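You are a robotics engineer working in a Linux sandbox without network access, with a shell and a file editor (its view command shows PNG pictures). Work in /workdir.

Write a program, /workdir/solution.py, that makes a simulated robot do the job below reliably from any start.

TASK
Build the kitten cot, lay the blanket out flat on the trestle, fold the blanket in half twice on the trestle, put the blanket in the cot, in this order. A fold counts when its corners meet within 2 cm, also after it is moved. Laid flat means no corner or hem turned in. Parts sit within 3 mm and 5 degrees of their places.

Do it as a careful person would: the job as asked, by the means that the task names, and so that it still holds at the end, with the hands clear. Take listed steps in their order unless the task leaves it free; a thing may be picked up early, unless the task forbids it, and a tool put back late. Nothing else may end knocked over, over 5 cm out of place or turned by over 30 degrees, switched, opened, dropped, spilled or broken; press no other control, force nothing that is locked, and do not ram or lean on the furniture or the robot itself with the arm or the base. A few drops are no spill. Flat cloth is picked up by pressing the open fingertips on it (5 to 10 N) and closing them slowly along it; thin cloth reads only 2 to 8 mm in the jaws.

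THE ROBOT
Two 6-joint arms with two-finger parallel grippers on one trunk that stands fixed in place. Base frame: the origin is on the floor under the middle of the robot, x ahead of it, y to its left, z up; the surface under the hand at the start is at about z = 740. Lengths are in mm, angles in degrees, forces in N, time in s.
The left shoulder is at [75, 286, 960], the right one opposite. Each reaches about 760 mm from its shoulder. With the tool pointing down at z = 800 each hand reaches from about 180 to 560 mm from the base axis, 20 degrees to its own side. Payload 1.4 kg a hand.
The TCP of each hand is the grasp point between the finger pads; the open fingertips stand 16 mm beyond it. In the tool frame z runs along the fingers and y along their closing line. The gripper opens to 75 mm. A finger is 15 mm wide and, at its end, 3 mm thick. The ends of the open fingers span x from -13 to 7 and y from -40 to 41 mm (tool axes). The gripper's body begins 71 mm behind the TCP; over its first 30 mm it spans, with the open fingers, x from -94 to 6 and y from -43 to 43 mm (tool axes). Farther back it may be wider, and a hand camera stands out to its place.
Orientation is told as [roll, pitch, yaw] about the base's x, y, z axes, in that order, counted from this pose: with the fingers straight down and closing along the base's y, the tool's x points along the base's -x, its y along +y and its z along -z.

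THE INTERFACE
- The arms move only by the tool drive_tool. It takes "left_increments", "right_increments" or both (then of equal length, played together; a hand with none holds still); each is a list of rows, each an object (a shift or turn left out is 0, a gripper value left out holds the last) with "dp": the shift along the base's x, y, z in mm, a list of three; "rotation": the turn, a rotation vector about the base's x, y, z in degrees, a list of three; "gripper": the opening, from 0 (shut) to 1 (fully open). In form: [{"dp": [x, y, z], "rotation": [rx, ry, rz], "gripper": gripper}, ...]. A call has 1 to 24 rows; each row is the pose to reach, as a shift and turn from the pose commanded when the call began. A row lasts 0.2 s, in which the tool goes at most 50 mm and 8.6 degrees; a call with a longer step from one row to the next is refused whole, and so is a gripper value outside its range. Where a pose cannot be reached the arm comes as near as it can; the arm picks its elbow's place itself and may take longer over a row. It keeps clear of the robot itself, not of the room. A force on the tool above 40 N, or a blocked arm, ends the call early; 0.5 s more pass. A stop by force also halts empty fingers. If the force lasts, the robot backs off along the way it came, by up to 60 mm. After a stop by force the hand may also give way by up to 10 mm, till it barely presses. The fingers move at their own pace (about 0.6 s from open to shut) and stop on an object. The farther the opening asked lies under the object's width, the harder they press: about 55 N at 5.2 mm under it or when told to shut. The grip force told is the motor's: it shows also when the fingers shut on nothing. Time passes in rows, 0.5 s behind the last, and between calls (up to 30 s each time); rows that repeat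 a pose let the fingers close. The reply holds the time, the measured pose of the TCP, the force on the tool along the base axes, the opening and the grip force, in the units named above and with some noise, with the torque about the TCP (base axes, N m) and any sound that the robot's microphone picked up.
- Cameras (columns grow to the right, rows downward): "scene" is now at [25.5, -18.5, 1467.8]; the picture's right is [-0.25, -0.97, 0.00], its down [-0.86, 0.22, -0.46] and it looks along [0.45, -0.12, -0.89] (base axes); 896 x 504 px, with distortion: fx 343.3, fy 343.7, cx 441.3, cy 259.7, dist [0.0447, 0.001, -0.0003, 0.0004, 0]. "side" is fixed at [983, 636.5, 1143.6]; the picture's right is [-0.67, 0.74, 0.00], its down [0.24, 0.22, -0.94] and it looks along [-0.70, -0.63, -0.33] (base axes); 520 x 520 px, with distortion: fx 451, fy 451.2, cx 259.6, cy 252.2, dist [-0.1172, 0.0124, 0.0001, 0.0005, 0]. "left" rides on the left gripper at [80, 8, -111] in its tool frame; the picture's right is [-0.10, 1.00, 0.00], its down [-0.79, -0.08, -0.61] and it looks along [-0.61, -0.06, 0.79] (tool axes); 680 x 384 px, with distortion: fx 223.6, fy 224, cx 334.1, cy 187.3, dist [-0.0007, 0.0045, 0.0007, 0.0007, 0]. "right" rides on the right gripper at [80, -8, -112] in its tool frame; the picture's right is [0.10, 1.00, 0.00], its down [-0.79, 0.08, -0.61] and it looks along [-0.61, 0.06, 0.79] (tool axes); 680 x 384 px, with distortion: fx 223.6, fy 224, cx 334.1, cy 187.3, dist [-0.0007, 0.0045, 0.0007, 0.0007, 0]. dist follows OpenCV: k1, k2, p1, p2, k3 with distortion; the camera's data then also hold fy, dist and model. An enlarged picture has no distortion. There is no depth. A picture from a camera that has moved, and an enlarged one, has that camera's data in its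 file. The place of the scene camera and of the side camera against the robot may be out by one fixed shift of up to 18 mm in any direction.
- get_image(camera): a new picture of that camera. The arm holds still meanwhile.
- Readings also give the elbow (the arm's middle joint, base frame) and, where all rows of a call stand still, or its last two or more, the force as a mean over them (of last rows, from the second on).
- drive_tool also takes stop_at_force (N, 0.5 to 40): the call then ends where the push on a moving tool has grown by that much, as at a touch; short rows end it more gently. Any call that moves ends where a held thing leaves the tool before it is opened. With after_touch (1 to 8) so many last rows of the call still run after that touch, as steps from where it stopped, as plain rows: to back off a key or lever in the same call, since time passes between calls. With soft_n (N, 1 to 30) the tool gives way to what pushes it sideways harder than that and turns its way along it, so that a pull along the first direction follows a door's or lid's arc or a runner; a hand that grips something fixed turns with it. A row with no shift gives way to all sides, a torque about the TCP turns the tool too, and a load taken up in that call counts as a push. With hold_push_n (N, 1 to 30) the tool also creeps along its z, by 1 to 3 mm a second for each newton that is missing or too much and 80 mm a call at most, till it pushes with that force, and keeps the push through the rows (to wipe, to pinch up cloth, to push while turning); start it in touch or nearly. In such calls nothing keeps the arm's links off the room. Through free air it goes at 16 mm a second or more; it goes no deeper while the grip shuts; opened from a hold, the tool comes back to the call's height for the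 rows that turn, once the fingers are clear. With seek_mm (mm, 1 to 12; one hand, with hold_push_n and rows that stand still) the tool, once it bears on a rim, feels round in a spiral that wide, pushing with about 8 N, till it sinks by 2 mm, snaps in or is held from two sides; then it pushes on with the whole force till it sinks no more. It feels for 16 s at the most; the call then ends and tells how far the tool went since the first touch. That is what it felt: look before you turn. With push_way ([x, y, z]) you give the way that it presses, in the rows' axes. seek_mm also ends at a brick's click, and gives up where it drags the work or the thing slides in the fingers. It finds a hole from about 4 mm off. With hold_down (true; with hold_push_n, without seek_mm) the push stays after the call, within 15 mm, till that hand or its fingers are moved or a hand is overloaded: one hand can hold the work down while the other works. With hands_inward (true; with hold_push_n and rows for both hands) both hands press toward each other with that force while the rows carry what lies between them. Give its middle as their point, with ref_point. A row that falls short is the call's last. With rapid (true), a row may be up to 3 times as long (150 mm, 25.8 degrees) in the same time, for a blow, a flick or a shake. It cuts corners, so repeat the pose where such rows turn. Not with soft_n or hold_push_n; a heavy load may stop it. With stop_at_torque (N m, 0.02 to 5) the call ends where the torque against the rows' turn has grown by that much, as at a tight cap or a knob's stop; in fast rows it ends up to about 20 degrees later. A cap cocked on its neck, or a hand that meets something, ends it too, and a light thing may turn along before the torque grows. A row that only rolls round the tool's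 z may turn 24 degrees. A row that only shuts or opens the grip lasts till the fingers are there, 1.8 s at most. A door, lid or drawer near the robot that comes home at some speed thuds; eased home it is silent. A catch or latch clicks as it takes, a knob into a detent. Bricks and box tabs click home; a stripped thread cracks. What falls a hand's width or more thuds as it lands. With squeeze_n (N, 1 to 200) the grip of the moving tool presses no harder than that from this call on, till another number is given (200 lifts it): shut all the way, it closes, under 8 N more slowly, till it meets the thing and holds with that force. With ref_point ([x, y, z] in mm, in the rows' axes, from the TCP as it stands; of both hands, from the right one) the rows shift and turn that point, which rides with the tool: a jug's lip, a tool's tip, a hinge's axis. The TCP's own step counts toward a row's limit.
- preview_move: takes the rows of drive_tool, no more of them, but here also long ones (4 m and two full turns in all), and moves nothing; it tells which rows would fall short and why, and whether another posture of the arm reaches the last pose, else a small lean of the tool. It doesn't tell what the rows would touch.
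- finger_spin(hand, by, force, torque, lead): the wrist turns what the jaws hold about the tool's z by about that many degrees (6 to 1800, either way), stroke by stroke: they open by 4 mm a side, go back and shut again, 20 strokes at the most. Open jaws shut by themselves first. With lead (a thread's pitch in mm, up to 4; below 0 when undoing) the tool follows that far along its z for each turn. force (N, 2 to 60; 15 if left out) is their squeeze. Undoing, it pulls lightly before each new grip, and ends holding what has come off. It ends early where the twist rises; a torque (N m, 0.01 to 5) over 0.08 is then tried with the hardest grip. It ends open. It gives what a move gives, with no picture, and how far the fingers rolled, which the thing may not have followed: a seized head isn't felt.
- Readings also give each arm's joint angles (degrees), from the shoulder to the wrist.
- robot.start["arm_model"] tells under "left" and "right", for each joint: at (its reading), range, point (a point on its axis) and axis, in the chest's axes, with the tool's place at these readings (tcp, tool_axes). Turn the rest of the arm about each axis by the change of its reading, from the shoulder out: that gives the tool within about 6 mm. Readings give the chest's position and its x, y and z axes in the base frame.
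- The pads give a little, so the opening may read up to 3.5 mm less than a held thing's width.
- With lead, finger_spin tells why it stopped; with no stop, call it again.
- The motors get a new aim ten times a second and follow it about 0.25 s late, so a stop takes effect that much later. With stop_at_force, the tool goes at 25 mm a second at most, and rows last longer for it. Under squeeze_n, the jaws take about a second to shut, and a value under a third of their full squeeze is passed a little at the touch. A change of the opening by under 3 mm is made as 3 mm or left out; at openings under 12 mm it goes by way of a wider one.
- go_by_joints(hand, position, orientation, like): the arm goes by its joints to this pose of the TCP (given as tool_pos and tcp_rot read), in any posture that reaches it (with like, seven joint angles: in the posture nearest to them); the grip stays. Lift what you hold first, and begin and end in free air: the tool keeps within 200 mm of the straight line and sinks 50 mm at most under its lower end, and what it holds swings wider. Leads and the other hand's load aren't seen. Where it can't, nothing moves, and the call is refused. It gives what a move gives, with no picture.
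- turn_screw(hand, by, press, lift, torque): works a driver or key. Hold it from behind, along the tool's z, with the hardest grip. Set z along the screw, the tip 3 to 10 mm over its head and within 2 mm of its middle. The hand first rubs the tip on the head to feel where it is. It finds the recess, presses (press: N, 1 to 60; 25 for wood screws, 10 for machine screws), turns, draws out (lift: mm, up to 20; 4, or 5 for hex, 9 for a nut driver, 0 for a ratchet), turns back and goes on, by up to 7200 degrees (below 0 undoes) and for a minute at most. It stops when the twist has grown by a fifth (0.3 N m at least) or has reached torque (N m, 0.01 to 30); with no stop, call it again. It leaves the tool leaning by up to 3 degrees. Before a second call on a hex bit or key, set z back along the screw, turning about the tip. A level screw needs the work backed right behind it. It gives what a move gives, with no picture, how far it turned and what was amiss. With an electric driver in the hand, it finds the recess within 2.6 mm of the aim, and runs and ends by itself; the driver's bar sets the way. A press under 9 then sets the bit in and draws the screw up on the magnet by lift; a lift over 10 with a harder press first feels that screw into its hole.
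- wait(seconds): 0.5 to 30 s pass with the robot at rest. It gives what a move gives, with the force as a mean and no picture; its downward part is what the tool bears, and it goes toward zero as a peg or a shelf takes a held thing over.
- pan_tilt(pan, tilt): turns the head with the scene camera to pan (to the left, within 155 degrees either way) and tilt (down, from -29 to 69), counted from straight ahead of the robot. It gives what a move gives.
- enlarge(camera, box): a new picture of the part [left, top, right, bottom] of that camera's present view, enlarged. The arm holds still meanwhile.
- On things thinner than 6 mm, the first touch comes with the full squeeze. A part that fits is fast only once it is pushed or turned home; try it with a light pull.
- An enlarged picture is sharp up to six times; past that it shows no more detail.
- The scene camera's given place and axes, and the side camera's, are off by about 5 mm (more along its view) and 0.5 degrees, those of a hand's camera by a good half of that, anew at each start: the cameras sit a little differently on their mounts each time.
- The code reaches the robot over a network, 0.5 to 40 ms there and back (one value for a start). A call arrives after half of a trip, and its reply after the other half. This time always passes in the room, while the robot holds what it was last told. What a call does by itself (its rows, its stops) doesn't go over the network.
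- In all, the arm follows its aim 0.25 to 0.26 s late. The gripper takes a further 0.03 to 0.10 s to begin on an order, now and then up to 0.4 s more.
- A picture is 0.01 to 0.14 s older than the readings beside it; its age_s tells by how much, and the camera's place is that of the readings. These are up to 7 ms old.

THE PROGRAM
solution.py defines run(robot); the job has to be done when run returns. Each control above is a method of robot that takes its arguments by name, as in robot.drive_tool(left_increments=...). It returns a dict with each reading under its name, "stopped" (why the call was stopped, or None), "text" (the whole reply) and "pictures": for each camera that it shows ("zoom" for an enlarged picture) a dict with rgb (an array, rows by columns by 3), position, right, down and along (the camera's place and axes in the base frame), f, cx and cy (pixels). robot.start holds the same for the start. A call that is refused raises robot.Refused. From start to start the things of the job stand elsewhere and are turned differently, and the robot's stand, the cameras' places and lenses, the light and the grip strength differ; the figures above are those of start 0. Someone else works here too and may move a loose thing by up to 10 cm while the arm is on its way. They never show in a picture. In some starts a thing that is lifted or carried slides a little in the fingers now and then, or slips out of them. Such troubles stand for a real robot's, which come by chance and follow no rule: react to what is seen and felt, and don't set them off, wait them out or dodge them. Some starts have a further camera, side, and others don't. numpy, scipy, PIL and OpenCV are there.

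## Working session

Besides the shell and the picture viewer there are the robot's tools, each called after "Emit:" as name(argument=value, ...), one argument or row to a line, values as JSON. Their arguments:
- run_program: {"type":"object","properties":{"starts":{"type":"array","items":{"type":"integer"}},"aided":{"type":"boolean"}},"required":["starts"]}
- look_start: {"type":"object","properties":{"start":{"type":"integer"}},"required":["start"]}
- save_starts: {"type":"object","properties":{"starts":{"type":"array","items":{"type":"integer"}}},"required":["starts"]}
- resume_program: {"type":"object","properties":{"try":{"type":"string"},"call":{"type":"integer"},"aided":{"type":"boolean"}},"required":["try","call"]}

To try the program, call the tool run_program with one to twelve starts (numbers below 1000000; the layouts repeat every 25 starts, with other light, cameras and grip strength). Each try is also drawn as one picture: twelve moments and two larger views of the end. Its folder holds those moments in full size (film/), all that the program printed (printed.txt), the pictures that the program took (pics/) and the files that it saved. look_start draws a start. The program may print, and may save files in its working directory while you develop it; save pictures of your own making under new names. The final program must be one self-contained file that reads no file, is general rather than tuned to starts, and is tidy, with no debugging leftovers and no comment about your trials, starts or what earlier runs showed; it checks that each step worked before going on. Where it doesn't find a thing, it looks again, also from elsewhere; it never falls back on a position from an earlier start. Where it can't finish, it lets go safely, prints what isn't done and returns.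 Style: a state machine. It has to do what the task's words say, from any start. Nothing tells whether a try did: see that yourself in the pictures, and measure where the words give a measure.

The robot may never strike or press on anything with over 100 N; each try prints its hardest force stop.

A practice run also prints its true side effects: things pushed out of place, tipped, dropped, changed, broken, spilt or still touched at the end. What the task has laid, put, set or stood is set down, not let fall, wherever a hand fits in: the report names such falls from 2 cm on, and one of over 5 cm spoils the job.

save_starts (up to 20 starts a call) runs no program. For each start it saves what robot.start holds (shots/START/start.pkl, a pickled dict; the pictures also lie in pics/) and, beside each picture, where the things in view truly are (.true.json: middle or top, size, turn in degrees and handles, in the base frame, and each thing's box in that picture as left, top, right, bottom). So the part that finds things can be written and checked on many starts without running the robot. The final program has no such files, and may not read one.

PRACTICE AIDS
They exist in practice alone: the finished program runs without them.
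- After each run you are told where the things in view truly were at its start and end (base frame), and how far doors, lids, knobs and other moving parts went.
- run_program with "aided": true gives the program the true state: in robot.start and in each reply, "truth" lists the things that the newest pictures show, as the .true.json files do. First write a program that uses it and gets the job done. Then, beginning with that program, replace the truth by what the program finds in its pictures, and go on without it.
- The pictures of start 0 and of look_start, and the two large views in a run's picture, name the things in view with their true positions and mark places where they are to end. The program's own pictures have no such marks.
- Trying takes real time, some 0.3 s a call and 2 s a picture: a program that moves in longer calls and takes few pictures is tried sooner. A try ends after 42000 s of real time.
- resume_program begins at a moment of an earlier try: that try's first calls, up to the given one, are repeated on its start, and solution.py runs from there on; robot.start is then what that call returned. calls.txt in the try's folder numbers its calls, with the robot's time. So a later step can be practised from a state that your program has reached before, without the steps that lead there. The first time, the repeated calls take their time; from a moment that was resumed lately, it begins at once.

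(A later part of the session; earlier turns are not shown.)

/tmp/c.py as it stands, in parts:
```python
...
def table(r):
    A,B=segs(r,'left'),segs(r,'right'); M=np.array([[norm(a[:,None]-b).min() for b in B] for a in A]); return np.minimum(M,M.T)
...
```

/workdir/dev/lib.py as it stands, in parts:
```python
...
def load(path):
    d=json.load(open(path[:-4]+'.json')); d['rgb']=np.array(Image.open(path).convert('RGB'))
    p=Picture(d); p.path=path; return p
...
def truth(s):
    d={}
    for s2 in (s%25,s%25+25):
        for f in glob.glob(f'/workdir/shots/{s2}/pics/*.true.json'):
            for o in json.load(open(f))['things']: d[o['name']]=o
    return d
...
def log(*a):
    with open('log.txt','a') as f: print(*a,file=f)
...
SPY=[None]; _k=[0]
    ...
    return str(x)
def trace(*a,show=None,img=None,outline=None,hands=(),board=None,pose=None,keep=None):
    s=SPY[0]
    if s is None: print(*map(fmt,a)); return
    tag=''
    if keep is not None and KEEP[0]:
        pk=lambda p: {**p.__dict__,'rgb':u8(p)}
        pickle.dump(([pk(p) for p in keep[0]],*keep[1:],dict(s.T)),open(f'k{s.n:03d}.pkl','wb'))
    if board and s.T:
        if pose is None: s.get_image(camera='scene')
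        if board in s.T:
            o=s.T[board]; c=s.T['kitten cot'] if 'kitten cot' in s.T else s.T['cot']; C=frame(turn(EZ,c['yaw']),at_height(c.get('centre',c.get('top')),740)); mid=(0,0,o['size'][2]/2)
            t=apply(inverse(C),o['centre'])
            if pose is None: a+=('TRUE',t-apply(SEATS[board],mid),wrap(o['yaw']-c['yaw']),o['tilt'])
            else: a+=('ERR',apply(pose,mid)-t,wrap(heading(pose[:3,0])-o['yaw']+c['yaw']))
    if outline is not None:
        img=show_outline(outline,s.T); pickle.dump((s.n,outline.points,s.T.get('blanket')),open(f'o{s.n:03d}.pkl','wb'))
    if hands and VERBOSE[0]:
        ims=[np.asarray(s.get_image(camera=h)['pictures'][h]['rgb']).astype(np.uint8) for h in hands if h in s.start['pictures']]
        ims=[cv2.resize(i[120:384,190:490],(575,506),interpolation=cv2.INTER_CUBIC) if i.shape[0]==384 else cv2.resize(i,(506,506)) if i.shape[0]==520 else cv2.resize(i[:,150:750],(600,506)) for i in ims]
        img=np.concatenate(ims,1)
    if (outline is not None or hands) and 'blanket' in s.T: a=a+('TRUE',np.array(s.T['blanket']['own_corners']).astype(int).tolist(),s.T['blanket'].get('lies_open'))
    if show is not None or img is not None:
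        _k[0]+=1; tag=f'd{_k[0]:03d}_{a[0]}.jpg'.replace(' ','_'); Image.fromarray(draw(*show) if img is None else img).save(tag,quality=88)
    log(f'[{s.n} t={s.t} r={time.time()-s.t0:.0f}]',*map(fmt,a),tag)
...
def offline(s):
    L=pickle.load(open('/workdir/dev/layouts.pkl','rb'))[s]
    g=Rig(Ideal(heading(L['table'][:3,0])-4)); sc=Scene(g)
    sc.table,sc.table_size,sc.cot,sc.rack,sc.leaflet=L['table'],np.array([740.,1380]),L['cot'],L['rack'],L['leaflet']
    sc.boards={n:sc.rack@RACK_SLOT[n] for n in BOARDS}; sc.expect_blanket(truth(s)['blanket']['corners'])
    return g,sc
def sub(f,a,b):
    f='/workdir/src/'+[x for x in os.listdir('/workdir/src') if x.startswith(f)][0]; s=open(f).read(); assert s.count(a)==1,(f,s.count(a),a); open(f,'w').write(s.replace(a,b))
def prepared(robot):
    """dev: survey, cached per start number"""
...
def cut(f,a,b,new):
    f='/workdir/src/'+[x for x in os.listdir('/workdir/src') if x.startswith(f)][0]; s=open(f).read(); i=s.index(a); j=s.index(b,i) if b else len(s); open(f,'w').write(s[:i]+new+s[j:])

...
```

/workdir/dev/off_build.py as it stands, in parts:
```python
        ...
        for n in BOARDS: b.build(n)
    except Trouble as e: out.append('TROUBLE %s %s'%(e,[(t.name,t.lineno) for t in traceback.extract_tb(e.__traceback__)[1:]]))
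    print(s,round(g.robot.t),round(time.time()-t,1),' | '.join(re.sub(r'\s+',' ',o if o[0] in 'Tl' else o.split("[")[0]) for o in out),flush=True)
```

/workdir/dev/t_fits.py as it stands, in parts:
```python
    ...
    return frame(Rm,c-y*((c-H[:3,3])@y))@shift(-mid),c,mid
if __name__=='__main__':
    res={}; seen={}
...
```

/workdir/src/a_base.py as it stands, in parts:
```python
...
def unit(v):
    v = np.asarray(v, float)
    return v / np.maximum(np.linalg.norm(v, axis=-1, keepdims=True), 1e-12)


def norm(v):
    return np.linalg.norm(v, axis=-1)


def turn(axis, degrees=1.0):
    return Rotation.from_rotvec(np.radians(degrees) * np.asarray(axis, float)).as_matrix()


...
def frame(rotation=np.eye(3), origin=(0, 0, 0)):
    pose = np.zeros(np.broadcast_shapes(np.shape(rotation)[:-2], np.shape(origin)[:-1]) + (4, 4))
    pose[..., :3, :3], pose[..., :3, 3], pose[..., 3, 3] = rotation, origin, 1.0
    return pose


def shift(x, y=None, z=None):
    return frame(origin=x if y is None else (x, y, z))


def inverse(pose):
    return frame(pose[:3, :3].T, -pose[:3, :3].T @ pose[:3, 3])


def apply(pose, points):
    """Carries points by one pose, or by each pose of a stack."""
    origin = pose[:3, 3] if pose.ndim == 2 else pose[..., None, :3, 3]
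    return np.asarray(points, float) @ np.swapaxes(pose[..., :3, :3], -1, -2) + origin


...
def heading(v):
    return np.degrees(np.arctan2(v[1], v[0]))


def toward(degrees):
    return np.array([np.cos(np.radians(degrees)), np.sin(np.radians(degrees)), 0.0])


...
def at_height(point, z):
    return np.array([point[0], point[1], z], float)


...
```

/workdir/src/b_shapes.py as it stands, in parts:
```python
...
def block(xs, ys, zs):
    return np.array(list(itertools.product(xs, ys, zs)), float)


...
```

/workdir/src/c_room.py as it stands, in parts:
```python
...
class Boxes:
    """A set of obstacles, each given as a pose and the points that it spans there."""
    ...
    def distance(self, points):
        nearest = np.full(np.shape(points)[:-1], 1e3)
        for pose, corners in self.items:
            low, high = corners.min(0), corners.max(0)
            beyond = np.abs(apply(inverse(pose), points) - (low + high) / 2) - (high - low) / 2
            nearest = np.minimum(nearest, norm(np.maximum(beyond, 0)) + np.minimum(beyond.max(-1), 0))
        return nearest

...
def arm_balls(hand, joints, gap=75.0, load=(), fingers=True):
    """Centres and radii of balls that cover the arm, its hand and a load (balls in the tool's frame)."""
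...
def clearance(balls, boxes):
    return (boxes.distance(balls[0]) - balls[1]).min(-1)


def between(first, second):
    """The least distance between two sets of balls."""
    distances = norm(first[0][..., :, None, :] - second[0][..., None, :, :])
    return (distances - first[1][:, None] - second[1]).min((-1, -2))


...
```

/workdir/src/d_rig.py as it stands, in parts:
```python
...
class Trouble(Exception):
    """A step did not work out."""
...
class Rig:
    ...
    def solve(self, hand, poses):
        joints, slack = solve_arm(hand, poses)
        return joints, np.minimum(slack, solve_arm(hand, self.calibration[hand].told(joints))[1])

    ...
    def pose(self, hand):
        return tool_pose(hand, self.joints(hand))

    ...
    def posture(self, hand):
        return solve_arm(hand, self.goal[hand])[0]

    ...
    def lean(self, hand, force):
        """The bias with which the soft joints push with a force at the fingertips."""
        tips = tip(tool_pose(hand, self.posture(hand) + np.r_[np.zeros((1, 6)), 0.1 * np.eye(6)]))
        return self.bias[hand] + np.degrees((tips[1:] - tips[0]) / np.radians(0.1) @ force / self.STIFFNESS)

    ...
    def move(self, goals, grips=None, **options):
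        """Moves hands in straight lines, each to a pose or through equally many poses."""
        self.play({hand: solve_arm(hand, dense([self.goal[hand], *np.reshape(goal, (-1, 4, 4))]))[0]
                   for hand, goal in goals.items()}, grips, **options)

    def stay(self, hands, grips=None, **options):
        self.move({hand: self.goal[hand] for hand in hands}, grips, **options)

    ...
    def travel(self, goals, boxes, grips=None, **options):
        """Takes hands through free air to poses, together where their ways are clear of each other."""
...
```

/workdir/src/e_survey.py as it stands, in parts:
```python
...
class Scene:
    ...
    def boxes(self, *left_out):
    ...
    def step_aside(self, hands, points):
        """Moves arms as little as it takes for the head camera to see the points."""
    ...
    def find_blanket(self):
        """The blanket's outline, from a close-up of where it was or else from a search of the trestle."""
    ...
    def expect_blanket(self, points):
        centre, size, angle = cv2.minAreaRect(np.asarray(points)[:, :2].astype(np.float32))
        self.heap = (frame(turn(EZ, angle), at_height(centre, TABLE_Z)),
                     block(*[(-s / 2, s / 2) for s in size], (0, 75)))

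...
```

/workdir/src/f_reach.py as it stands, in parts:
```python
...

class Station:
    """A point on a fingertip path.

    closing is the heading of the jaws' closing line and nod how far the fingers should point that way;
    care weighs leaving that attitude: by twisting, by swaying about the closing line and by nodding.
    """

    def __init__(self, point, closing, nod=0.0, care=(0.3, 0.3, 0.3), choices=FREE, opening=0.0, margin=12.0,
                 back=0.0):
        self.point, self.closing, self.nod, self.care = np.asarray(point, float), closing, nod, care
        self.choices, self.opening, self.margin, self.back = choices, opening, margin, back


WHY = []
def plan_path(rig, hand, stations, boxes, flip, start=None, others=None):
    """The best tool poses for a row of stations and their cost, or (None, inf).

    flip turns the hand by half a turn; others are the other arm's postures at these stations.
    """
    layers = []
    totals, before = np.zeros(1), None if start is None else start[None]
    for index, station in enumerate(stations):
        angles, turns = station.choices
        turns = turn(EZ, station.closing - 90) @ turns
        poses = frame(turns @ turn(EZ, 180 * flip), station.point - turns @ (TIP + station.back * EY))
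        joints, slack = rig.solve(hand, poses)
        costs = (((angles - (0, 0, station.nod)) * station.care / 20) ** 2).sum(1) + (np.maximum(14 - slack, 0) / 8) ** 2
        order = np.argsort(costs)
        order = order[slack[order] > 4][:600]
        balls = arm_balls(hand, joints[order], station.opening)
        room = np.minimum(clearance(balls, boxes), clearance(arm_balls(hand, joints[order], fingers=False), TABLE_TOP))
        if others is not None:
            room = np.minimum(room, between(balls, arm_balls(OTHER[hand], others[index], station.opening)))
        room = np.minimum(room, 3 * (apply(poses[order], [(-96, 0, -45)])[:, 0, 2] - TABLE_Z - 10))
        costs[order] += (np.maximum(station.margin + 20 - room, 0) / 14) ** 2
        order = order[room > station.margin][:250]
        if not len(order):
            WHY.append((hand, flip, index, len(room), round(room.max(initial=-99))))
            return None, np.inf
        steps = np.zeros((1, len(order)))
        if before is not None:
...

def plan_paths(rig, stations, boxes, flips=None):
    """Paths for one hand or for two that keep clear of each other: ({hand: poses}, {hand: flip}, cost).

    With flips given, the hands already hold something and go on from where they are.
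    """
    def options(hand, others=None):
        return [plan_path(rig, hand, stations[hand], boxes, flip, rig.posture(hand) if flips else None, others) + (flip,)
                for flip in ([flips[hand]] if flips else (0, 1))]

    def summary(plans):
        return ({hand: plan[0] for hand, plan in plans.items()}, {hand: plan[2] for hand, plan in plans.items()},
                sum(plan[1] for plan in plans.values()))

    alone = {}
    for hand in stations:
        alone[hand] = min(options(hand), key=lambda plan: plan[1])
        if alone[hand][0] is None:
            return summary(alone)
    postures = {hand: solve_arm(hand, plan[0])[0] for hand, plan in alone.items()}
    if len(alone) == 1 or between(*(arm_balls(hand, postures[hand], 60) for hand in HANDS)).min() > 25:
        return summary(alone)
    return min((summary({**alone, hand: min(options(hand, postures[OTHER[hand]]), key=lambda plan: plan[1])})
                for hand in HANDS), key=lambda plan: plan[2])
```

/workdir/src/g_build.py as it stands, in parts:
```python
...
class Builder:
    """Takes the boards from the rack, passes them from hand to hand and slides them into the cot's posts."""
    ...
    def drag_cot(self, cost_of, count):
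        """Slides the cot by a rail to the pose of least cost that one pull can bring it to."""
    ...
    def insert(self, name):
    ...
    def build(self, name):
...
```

View /tmp/m.png

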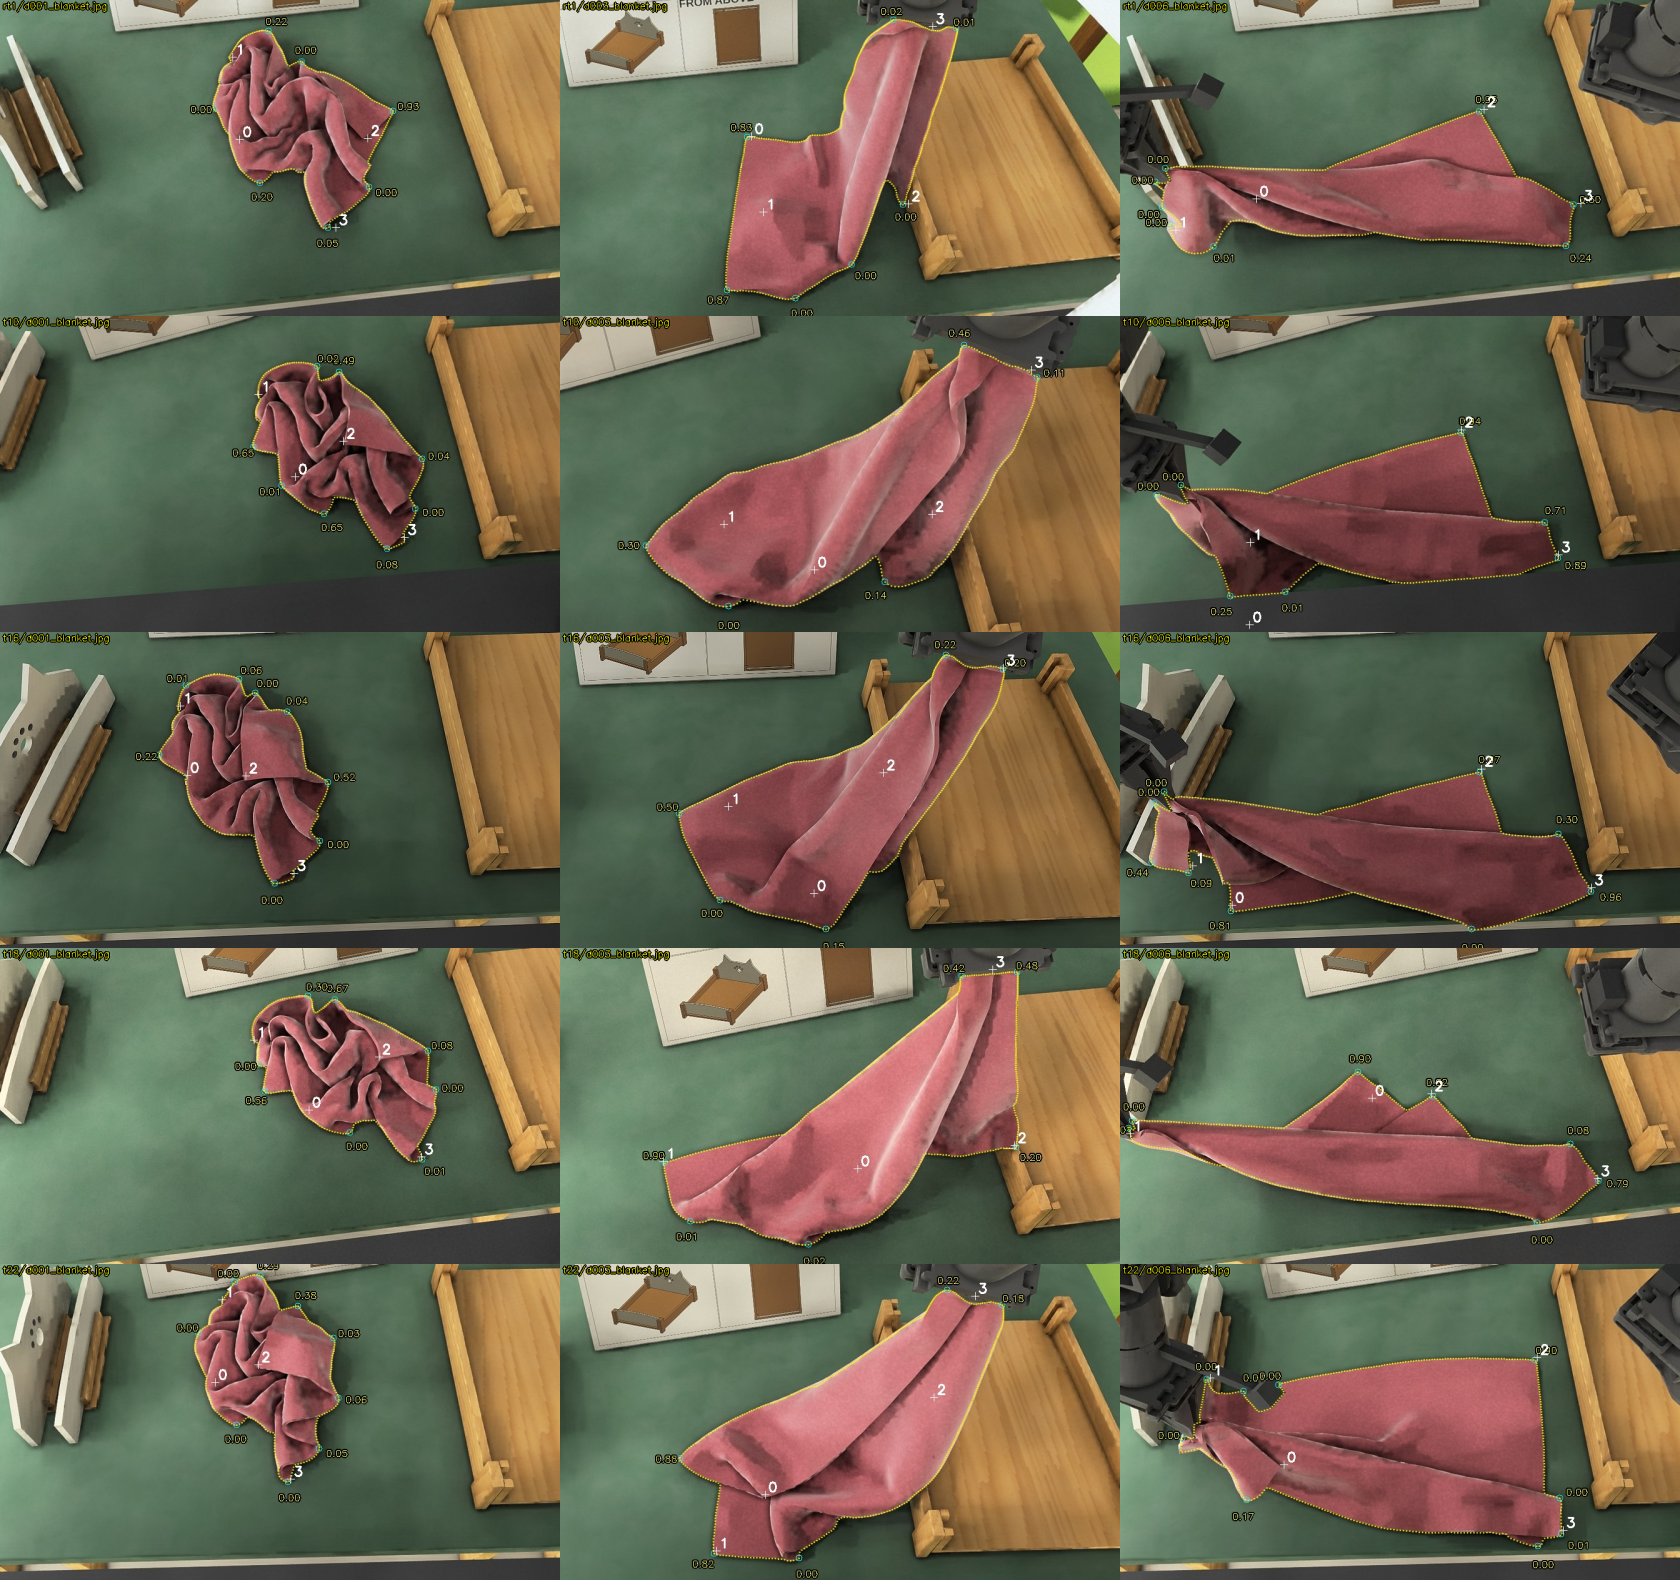

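```bash
cd /workdir && python3 - <<'E'
import sys; sys.path.insert(0,'/workdir/dev')
from lib import *
cut('f','class Station:','def plan_paths(','''class Station:
    """A point on a fingertip path.

    closing is the heading of the jaws' closing line and nod how far the fingers should point that way;
    care weighs leaving that attitude: by twisting, by swaying about the closing line and by nodding.
    Where the point can't be reached, it may give by so many mm toward the middle of the arm's range.
    """

    def __init__(self, point, closing, nod=0.0, care=(0.2, 0.2, 0.2), choices=FREE, opening=0.0, margin=12.0,
                 back=0.0, give=240):
        self.point, self.closing, self.nod, self.care = np.asarray(point, float), closing, nod, care
        self.choices, self.opening, self.margin, self.back, self.give = choices, opening, margin, back, give

    def options(self, rig, hand, boxes, flip, other=None):
        """The tool poses that may serve, with their postures and costs; other is the other arm's posture."""
        angles, turns = self.choices
        turns = turn(EZ, self.closing - 90) @ turns
        easier = unit(at_height(ARM_BASE[hand] + 300 * EX, min(self.point[2], 1100)) - self.point)
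        for give in range(0, self.give + 1, 15):
            poses = frame(turns @ turn(EZ, 180 * flip), self.point + give * easier - turns @ (TIP + self.back * EY))
            joints, slack = rig.solve(hand, poses)
            costs = (((angles - (0, 0, self.nod)) * self.care / 20) ** 2).sum(1) + (np.maximum(14 - slack, 0) / 8) ** 2
            order = np.argsort(costs)
            order = order[slack[order] > 4][:600]
            balls = arm_balls(hand, joints[order], self.opening)
            room = np.minimum(clearance(balls, boxes), clearance(arm_balls(hand, joints[order], fingers=False), TABLE_TOP))
            if other is not None:
                room = np.minimum(room, between(balls, arm_balls(OTHER[hand], other, self.opening)) - 8)
            room = np.minimum(room, 3 * (apply(poses[order], [(-96, 0, -45)])[:, 0, 2] - TABLE_Z - 10))
            costs[order] += (np.maximum(self.margin + 20 - room, 0) / 14) ** 2 + give / 10
            order = order[room > self.margin][:250]
            if len(order):
                break
        if give or not len(order): trace("gave", hand, flip, self.point, give, len(room), len(order))
        return poses[order], joints[order], costs[order]


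def plan_path(rig, hand, stations, boxes, flip, start=None, others=None):
    """The best tool poses for a row of stations and their cost, or (None, inf).

    flip turns the hand by half a turn; others are the other arm's postures at these stations.
    """
    layers = []
    totals, before = np.zeros(1), None if start is None else start[None]
    for index, station in enumerate(stations):
        poses, joints, costs = station.options(rig, hand, boxes, flip, None if others is None else others[index])
        if not len(poses):
            return None, np.inf
        steps = np.zeros((1, len(poses))) if before is None else (((joints - before[:, None]) / 50) ** 2).sum(-1)
        layers.append((poses, np.argmin(totals[:, None] + steps, 0)))
        totals, before = (totals[:, None] + steps).min(0) + costs, joints
    path, best = [], np.argmin(totals)
    for poses, back in reversed(layers):
        path.insert(0, poses[best])
        best = back[best]
    return np.array(path), totals.min()


''')
E
cat > src/h_cloth.py <<'E'


# ---------------------------------------------------------------- handling the blanket

LONG, SHORT = 520.0, 380.0
DIAGONAL = np.hypot(LONG, SHORT)
HEM = np.r_[block((-SHORT / 2, SHORT / 2), np.linspace(-LONG / 2, LONG / 2, 19), [0]),
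            block(np.linspace(-SHORT / 2, SHORT / 2, 14), (-LONG / 2, -LONG / 3, LONG / 3, LONG / 2), [0])]


def trailing(length, laid, friction=0.3):
    """How far beyond a cloth's free end, and how high, it is held so that a part of it lies taut."""
    pull, hanging = friction * laid + 1e-3, length - laid
    return laid + pull * np.arcsinh(hanging / pull), np.hypot(hanging, pull) - pull


class Cloth:
    """Pinches, carries and lays the blanket."""

    def __init__(self, rig, scene):
        self.rig, self.scene = rig, scene
        self.flips, self.spot = {}, None
        self.P = dict(opening=60, press=7, pivot=20, back=5, rows=4)

    def at(self, away, left, up=0.0):
        return apply(self.spot, (away, left, up))

    def way(self, degrees=0.0):
        return heading(self.spot[:3, 0]) + degrees

    def choose_spot(self, cot):
        """Picks the place for the flat blanket: clear of the edges and of the things, in sight and near."""
        scene, eye = self.scene, self.rig.view.eye
        spots = scene.table @ np.concatenate([frame(turn(EZ, yaw), block(np.arange(-190, -60, 6), np.arange(-130, 150, 8), [0]))
                                              for yaw in range(-12, 13, 3)])
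        points = apply(spots, HEM)
        things = scene.boxes("table", "blanket", "cot", *scene.seated) + Boxes([(cot, np.concatenate(COT))])
        edges = (scene.table_size / 2 + 5 - np.abs(apply(inverse(scene.table), points)[..., :2])).min(-1)
        over_beam = eye + (points - eye) * (eye[2] - 899) / (eye[2] - TABLE_Z)
        room = np.minimum.reduce([edges, things.distance(points + 10 * EZ), BODY.distance(over_beam - 30 * EZ) + 5]).min(1)
        scores = np.minimum(room, 22 + room / 4) - 0.15 * norm(spots[:, :2, 3] - (250, 0))
        self.spot = spots[np.argmax(scores)]
        trace("spot", self.spot[:3, 3], self.way(), room[np.argmax(scores)])

    def look(self):
        region = apply(self.spot, HEM)
        self.scene.expect_blanket(region)
        self.scene.step_aside([hand for hand in HANDS if hand not in self.flips], region)
        outline = self.scene.find_blanket()
        trace("blanket", outline.area / LONG / SHORT, outline=outline)
        return outline

    def plan(self, stations, flips=None):
        paths, flips, cost = plan_paths(self.rig, stations, self.scene.boxes("table", "blanket"), flips)
        if not np.isfinite(cost):
            raise Trouble("the blanket is out of reach")
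        return paths, flips

    def pinch(self, targets, later=None):
        """Presses the open fingertips on the cloth at (point, inward heading) and closes them slowly.

        later are stations that the hands are to go on to.
        """
        rig, stations, P = self.rig, {}, self.P
        for hand, (point, inward) in targets.items():
            point = at_height(point, TABLE_Z) + P["pivot"] * toward(inward)
            stations[hand] = [Station(point + 95 * EZ, inward, 0, (0.4, 0.2, 0.4), FREE, P["opening"], 6, P["back"]),
                              Station(point + 2 * EZ, inward, 0, (1, 0.7, 4), LEVEL, P["opening"], 2, P["back"], 0)]
            stations[hand] += later[hand] if later else []
        paths, flips = self.plan(stations)
        rig.travel({hand: path[0] for hand, path in paths.items()}, self.scene.boxes(),
                   dict.fromkeys(paths, P["opening"]), more=True)
        rig.move({hand: shift(22 * EZ) @ path[1] for hand, path in paths.items()})
        rig.move({hand: path[1] for hand, path in paths.items()}, bias=rig.sag(paths), more=True)
        free = {hand: rig.bias[hand] for hand in paths}
        rig.stay(paths, bias={hand: rig.lean(hand, -P["press"] * EZ) for hand in paths}, rows=2)
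        trace("pressed", [(tip(rig.pose(h)) - tip(rig.goal[h]), rig.goal[h][:3, 2]) for h in paths])
        rig.move({hand: shift(-2 * EZ) @ path[1] for hand, path in paths.items()},
                 dict.fromkeys(paths, (P["opening"], 0)), rows=P["rows"], more=True)
        rig.stay(paths, more=True)
        rig.move({hand: path[0] for hand, path in paths.items()}, bias=free)
        trace("pinched", [(rig.gap(hand), tip(rig.pose(hand)).astype(int)) for hand in paths], hands=list(paths))
        self.flips.update({hand: flips[hand] for hand in paths if rig.gap(hand) > 0.8})
        return all(hand in self.flips for hand in paths)

    def carry(self, stations, **options):
        self.rig.move(self.plan(stations, self.flips)[0], **options)
        if not options.get("more") and any(self.rig.gap(hand) < 0.8 for hand in stations):
            raise Trouble("the blanket slipped out")

    def line(self, course, **options):
        """Stations for both hands from rows of (away, span, up)."""
        return {hand: [Station(self.at(away, SIDE[hand] * span / 2, up), self.way(), **options)
                       for away, span, up in course] for hand in HANDS}

    def span(self):
        return norm(tip(self.rig.pose("left")) - tip(self.rig.pose("right")))

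    def stretch(self, away, span, up):
        """Parts the hands until the cloth between them is taut, and gives its length."""
        rig = self.rig
        self.carry(self.line([(away, span, up)]))
        while True:
            across = tip(rig.goal["left"]) - tip(rig.goal["right"])
            if norm(across) > min(self.span() + 22, DIAGONAL):
                trace("taut", norm(across), self.span(), hands=["scene"])
                return self.span()
            rig.move({hand: shift(20 * SIDE[hand] * unit(across)) @ rig.goal[hand] for hand in HANDS})

    def let_go(self, hands, outward=None):
        rig = self.rig
        rig.stay(hands, dict.fromkeys(hands, 40), rows=3, more=True)
        flips, stations = {hand: self.flips.pop(hand) for hand in hands}, {}
        for hand in hands:
            closing = heading(rig.goal[hand][:3, 1]) + 180 * flips[hand]
            point = tip(rig.goal[hand]) + (0 if outward is None else 15 * toward(outward[hand]))
            stations[hand] = [Station(point + up * EZ, closing, care=(0.3, 0.1, 0.1), opening=40, margin=2) for up in (30, 100)]
        rig.move(self.plan(stations, flips)[0])

    def grab(self, choose, outline=None, later=None):
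        for attempt in range(3):
            targets = choose(self.look() if attempt or outline is None else outline)
            if self.pinch({hand: target for hand, target in targets.items() if hand not in self.flips},
                          later or self.line([(100, LONG, 400)])):
                return
        raise Trouble("the fingers got no hold of the blanket")

    def trail(self, hand):
        """Lets the blanket hang free from a hand and draws it aside, so that its lowest corner trails on the trestle."""
        side = SIDE[OTHER[hand]]
        start = at_height((tip(self.rig.goal[hand]) + self.at(0, 0)) / 2, TABLE_Z + 330)
        for points in ([start, self.at(-50, 130 * side, 680)],
                       [self.at(-40, left * side, up) for left, up in ((100, 620), (30, 550), (-90, 450), (-230, 330))]):
            self.carry({hand: [Station(point, self.way(), care=(0.1, 0.15, 0.15)) for point in points]})
            trace("trail", tip(self.rig.pose(hand)), hands=["side"])

    def open_out(self, outline):
        """Gets both ends of a long edge into the hands: by way of the lowest corner and the diagonal."""
        best = max(outline.tips(), key=lambda t: norm(t.point - outline.points.mean(0)) + 200 * (t.score > 0.75)
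                   + 3 * min(t.point[0] - 225, 0))
        first = "right" if apply(inverse(self.spot), best.point)[1] < 100 else "left"
        second = OTHER[first]

        def again(outline):
            near = min(outline.tips(), key=lambda t: norm(t.point - best.point))
            return {first: (near.point, heading(outline.points[norm(outline.points - near.point) < 70].mean(0) - near.point))}

        def tail(outline):
            best = max(outline.tips(), key=lambda t: t.point @ toward(self.way(90 * SIDE[second])) + 80 * t.score)
            return {second: (best.point, best.inward)}

        def apex(outline):
            best = max(outline.tips(), key=lambda t: t.point @ toward(self.way(15 * SIDE[first])) + 80 * t.score
                       - 2 * max(SIDE[second] * apply(inverse(self.spot), t.point)[1], 0))
            return {first: (best.point, best.inward)}

        self.grab(again, outline)
        self.trail(first)
        self.grab(tail)
        length = self.stretch(100, max(self.span(), 500), 400)
        self.carry(self.line([(110, length, 320), (60, length, 260), (-40, length - 20, 200), (-100, length - 60, 150)]), more=True)
        self.carry({first: [Station(self.at(-140, 200 * SIDE[first], 25), self.way(), care=(0.1, 0.2, 0.2))]}, more=True)
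        self.let_go([first])
        self.grab(apex)

    def lay_out(self):
        length = min(self.stretch(120, 460, 430), LONG)
        far = SHORT / 2 + 15
        stations = self.line([(far, length, SHORT + 5), (far - 8, length, SHORT - 40)] + [
            (far - run, length, up) for run, up in (trailing(SHORT - 15, laid) for laid in (70, 160, 250))])
        for hand in HANDS:
            stations[hand].append(Station(self.at(-SHORT / 2 + 18, SIDE[hand] * length / 2, 10), self.way(-30 * SIDE[hand]),
                                          15, (0.4, 0.5, 0.5), opening=20, margin=3))
        self.carry({hand: course[:1] for hand, course in stations.items()})
        trace("hanging", hands=["side", "scene"])
        self.carry({hand: course[1:] for hand, course in stations.items()})
        trace("laid", [tip(self.rig.pose(h)).astype(int) for h in HANDS], hands=["left", "right"])
        self.let_go(HANDS, {hand: self.way(135 * SIDE[hand]) for hand in HANDS})

    def corners(self, outline):
        """The outline's outermost tips by hand, the near one first."""
        return {hand: [max(outline.tips(), key=lambda t: t.point @ toward(self.way(SIDE[hand] * angle)) + 30 * t.score)
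                       for angle in (135, 45)] for hand in HANDS}

    def is_flat(self, outline):
        corners = self.corners(outline)
        tips = corners["right"] + corners["left"][::-1]
        points = np.array([t.point for t in tips])
        sides = np.roll(points, -1, 0) - points
        dents = np.abs(np.cross(unit(sides), outline.points[:, None] - points)[..., 2]).min(1)
        trace("flat", norm(sides), dents.max(), np.array([t.score for t in tips]))
        return (norm(sides) > np.tile((SHORT, LONG), 2) - 25).all() and dents.max() < 20 and min(t.score for t in tips) > 0.3

    def spread(self):
        """One round of laying the blanket out; tells whether it already lay flat."""
        outline = self.look()
        if self.is_flat(outline):
            return True
        corners = self.corners(outline)
        scores = [min(a.score, b.score) * (SHORT + 30 < norm(a.point - b.point) < LONG + 25) for a, b in zip(*corners.values())]
        edge = int(np.argmax(scores))
        if outline.area > 0.6 * LONG * SHORT and scores[edge] > 0.2:
            self.grab(lambda seen: {hand: (tips[edge].point, tips[edge].inward) for hand, tips in self.corners(seen).items()}, outline)
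        else:
            self.open_out(outline)
        self.lay_out()
        return False
E
cat > src/i_job.py <<'E'


def make_room(scene, builder, cloth, home):
    aside = shift(-100 * scene.table[:3, 1]) @ home
    cloth.choose_spot(aside)
    spot = Boxes([(cloth.spot, np.r_[HEM - 500 * EZ, HEM + 500 * EZ])])

    def crowded(cot):
        return max(min(45, spot.distance(apply(aside, COT_RIM)).min()) - spot.distance(apply(cot, COT_RIM)).min(), 0)

    for allowed in (8, 12, 20):
        if crowded(scene.cot) > allowed:
            builder.drag_cot(lambda cot: crowded(cot) / 5 + norm(apply(cot, FEET) - apply(home, FEET)).max() / 60, 4000)
    cloth.choose_spot(scene.cot)
E
cat >> dev/lib.py <<'E'
def checkpoint(g,*objs):
    r=g.robot; g.robot=None; rd=g.reading; g.reading={a:b for a,b in rd.items() if a!='pictures'}
    pickle.dump((g,)+objs,open(f'cp{r.n}.pkl','wb')); g.robot=r; log('checkpoint',r.n)
def restore(robot,path):
    o=pickle.load(open(path,'rb')); o[0].robot=robot; robot.start['pictures']={'scene':0,'left':0,'right':0,**pickle.load(open(os.path.dirname(path)+'/start.pkl','rb'))['pictures']}; return o
E
cat > dev/off_cloth.py <<'E'
import sys; sys.path.insert(0,'/workdir/dev')
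import lib
from lib import *
out=[]
lib.trace=lambda *a,**k: out.append(' '.join(map(fmt,a))) if a[0] in('gave','spot') else None
def ready(s):
    g,sc=offline(s); c=Cloth(g,sc); sc.seated=list(BOARDS); home=sc.cot
    c.choose_spot(shift(-100*sc.table[:3,1])@home)
    d=Boxes([(c.spot,np.r_[HEM-500*EZ,HEM+500*EZ])]).distance(apply(home,COT_RIM)).min()
    sc.cot=shift(-np.clip(45-d,0,100)*sc.table[:3,1])@home; sc.boards={n:sc.cot@SEATS[n] for n in BOARDS}; sc.expect_blanket(apply(c.spot,HEM))
    return g,sc,c
if __name__=='__main__':
  for s in map(int,sys.argv[1:]):
    out.clear(); g,sc,c=ready(s); t=time.time()
    c.span=lambda: min(490,Cloth.span(c))
    for what in ('trail','near','far'):
        out.append(what.upper())
        try:
            if what=='trail':
                c.pinch({'right':(np.array(truth(s)['blanket']['own_corners'][3],float),c.way(30))}); c.trail('right'); c.pinch({'left':(c.at(-50,120),c.way(-90))}); c.carry(c.line([(100,600,400),(-100,540,150)])); c.let_go(HANDS)
            else:
                k=1 if what=='far' else -1
                c.pinch({h:(c.at(k*190,SIDE[h]*260),c.way(-SIDE[h]*(90+45*k))) for h in HANDS},c.line([(100,LONG,400)])); c.lay_out()
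        except Trouble as e: out.append('TROUBLE %s %s'%(e,[(t.name,t.lineno) for t in traceback.extract_tb(e.__traceback__)[1:3]])); c.flips={}
    print(s,round(g.robot.t),round(time.time()-t,1),' | '.join(re.sub(r'\s+',' ',o) for o in dict.fromkeys(out))[:420],flush=True)
E
(python3 dev/off_cloth.py 0 1 2 4 5 7 9 10 11 12 13 > /tmp/a.txt 2>&1 & python3 dev/off_cloth.py 14 15 16 17 18 19 20 21 22 23 24 > /tmp/b.txt 2>&1; wait); cat /tmp/a.txt /tmp/b.txt
```

```text
0 80 3.0 spot [424. -90. 740.] 0.00 21.00 | TRAIL | NEAR | FAR
1 76 2.9 spot [432. -52. 740.] 0.00 30.04 | TRAIL | NEAR | FAR | gave right 1 [ 607.9 -297.9 742. ] 0 40 0
2 79 2.8 spot [ 506. -134. 740.] 0.00 61.00 | TRAIL | NEAR | FAR | gave left 0 [681.9 111.9 742. ] 0 0 0 | gave right 1 [ 681.9 -379.9 742. ] 0 0 0
4 75 2.8 spot [ 420. -132. 740.] 0.00 20.66 | TRAIL | NEAR | FAR
5 54 2.0 spot [426. -40. 740.] 0.00 18.95 | TRAIL | NEAR | FAR | gave right 0 [ 601.9 -285.9 742. ] 0 224 0 | gave right 1 [ 601.9 -285.9 742. ] 0 55 0 | TROUBLE the blanket is out of reach [('pinch', 70), ('plan', 56)]
7 76 2.6 spot [ 468. -184. 740.] 0.00 58.17 | TRAIL | NEAR | FAR | gave left 0 [643.9 61.9 742. ] 0 0 0 | gave right 1 [ 643.9 -429.9 742. ] 0 7 0
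9 73 2.7 spot [ 414. -120. 740.] 0.00 14.72 | TRAIL | NEAR | FAR
10 77 2.8 spot [418. -90. 740.] 0.00 19.10 | TRAIL | NEAR | FAR | gave left 0 [593.9 155.9 742. ] 0 48 0
11 78 2.7 spot [ 494. -134. 740.] 0.00 49.00 | TRAIL | NEAR | FAR | gave left 0 [669.9 111.9 742. ] 0 0 0 | gave right 1 [ 669.9 -379.9 742. ] 0 0 0
12 78 2.8 spot [ 482. -150. 740.] 0.00 35.97 | TRAIL | NEAR | FAR | gave left 0 [657.9 95.9 742. ] 0 0 0 | gave right 1 [ 657.9 -395.9 742. ] 0 0 0
13 77 2.9 spot [432. 0. 740.] 0.00 30.04 | TRAIL | NEAR | FAR | gave right 1 [ 607.9 -245.9 742. ] 0 50 0
14 74 2.9 spot [ 414. -124. 740.] 0.00 15.26 | TRAIL | NEAR | FAR | gave left 0 [589.9 121.9 742. ] 0 33 0
15 78 2.8 spot [470. -62. 740.] 0.00 25.00 | TRAIL | NEAR | FAR | gave left 0 [645.9 183.9 742. ] 0 3 0 | gave right 1 [ 645.9 -307.9 742. ] 0 6 0
16 80 2.8 spot [438. -24. 740.] 0.00 34.01 | TRAIL | NEAR | FAR | gave right 1 [ 613.9 -269.9 742. ] 0 39 0
17 76 2.8 spot [426. -32. 740.] 0.00 22.35 | TRAIL | NEAR | FAR | gave left 0 [601.9 213.9 742. ] 0 44 0 | gave right 1 [ 601.9 -277.9 742. ] 0 57 0
18 73 2.8 spot [420. -4. 740.] 0.00 20.66 | TRAIL | NEAR | FAR
19 73 2.7 spot [ 420. -196. 740.] 0.00 19.78 | TRAIL | NEAR | FAR
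20 78 2.6 spot [ 482. -134. 740.] 0.00 37.00 | TRAIL | NEAR | FAR | gave left 0 [657.9 111.9 742. ] 0 0 0 | gave right 1 [ 657.9 -379.9 742. ] 0 2 0
21 75 2.7 spot [ 432. -224. 740.] 0.00 30.04 | TRAIL | NEAR | FAR | gave left 0 [607.9 21.9 742. ] 0 2 0
22 76 2.7 spot [426. -32. 740.] 0.00 22.42 | TRAIL | NEAR | FAR | gave left 0 [601.9 213.9 742. ] 0 44 0 | gave right 1 [ 601.9 -277.9 742. ] 0 57 0
23 54 2.0 spot [382. -8. 740.] 0.00 -11.91 | TRAIL | NEAR | gave left 0 [206.1 237.9 742. ] 0 399 0 | gave right 1 [ 206.1 -253.9 742. ] 0 358 0 | FAR | gave right 0 [ 557.9 -253.9 742. ] 0 378 0 | gave right 1 [ 557.9 -253.9 742. ] 0 163 0 | TROUBLE the blanket is out of reach [('pinch', 70), ('plan', 56)]
24 54 2.1 spot [376. 2. 740.] 0.00 -13.73 | TRAIL | NEAR | gave left 0 [200.1 247.9 742. ] 0 374 0 | gave right 0 [ 200.1 -243.9 742. ] 0 550 0 | gave right 1 [ 200.1 -243.9 742. ] 0 383 0 | TROUBLE the blanket is out of reach [('pinch', 70), ('plan', 56)] | FAR
```

```bash
cd /workdir && python3 - <<'E'
import sys; sys.path.insert(0,'/workdir/dev')
from lib import *
sub('h','LEVEL, P["opening"], 2, P["back"], 0)]','LEVEL, P["opening"], 2, P["back"], 15)]')
sub('f','+ give / 10','+ give / 3')
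sub('f','        if give or not len(order): trace("gave", hand, flip, self.point, give, len(room), len(order))\n','        if give or not len(order): trace("gave", hand, flip, self.point, give, len(room), len(order), quiet=True)\n')
sub('h','''    def grab(''','''    def put_down(self):
        """Lowers what the hands still hold of the blanket onto the trestle."""
        self.flips = {hand: flip for hand, flip in self.flips.items() if 0.8 < self.rig.gap(hand) < 35}
        if self.flips:
            height = max(tip(self.rig.goal[hand])[2] for hand in self.flips) - TABLE_Z
            stations = self.line([(20, 260, height), (-90, 260, 40)])
            self.carry({hand: stations[hand] for hand in self.flips}, more=True)
            self.let_go(list(self.flips))

    def grab(''')
s=open('/workdir/dev/lib.py').read()
s=s.replace("pose=None,keep=None):\n    s=SPY[0]","pose=None,keep=None,quiet=False):\n    s=SPY[0]\n    if quiet: return")
s+='''
def why(e): log('TROUBLE',str(e)[:150],[(t.name,t.lineno) for t in traceback.extract_tb(e.__traceback__)[1:]])
'''
open('/workdir/dev/lib.py','w').write(s)
E
cat > solution.py <<'E'
import sys; sys.path.insert(0,'/workdir/dev')
from lib import *
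@guard
def run(robot):
    g,sc=prepared(robot); b=Builder(g,sc); c=Cloth(g,sc); home=sc.cot
    for n in BOARDS: b.build(n)
    sc.seated=list(BOARDS)
    make_room(sc,b,c,home); checkpoint(g,sc,b,c,home)
    for i in range(3):
        try:
            if c.spread(): break
        except Trouble as e: why(e); c.put_down()
    log('FLAT',c.is_flat(c.look())); checkpoint(g,sc,b,c,home)
E
```

```text
(no output)
```

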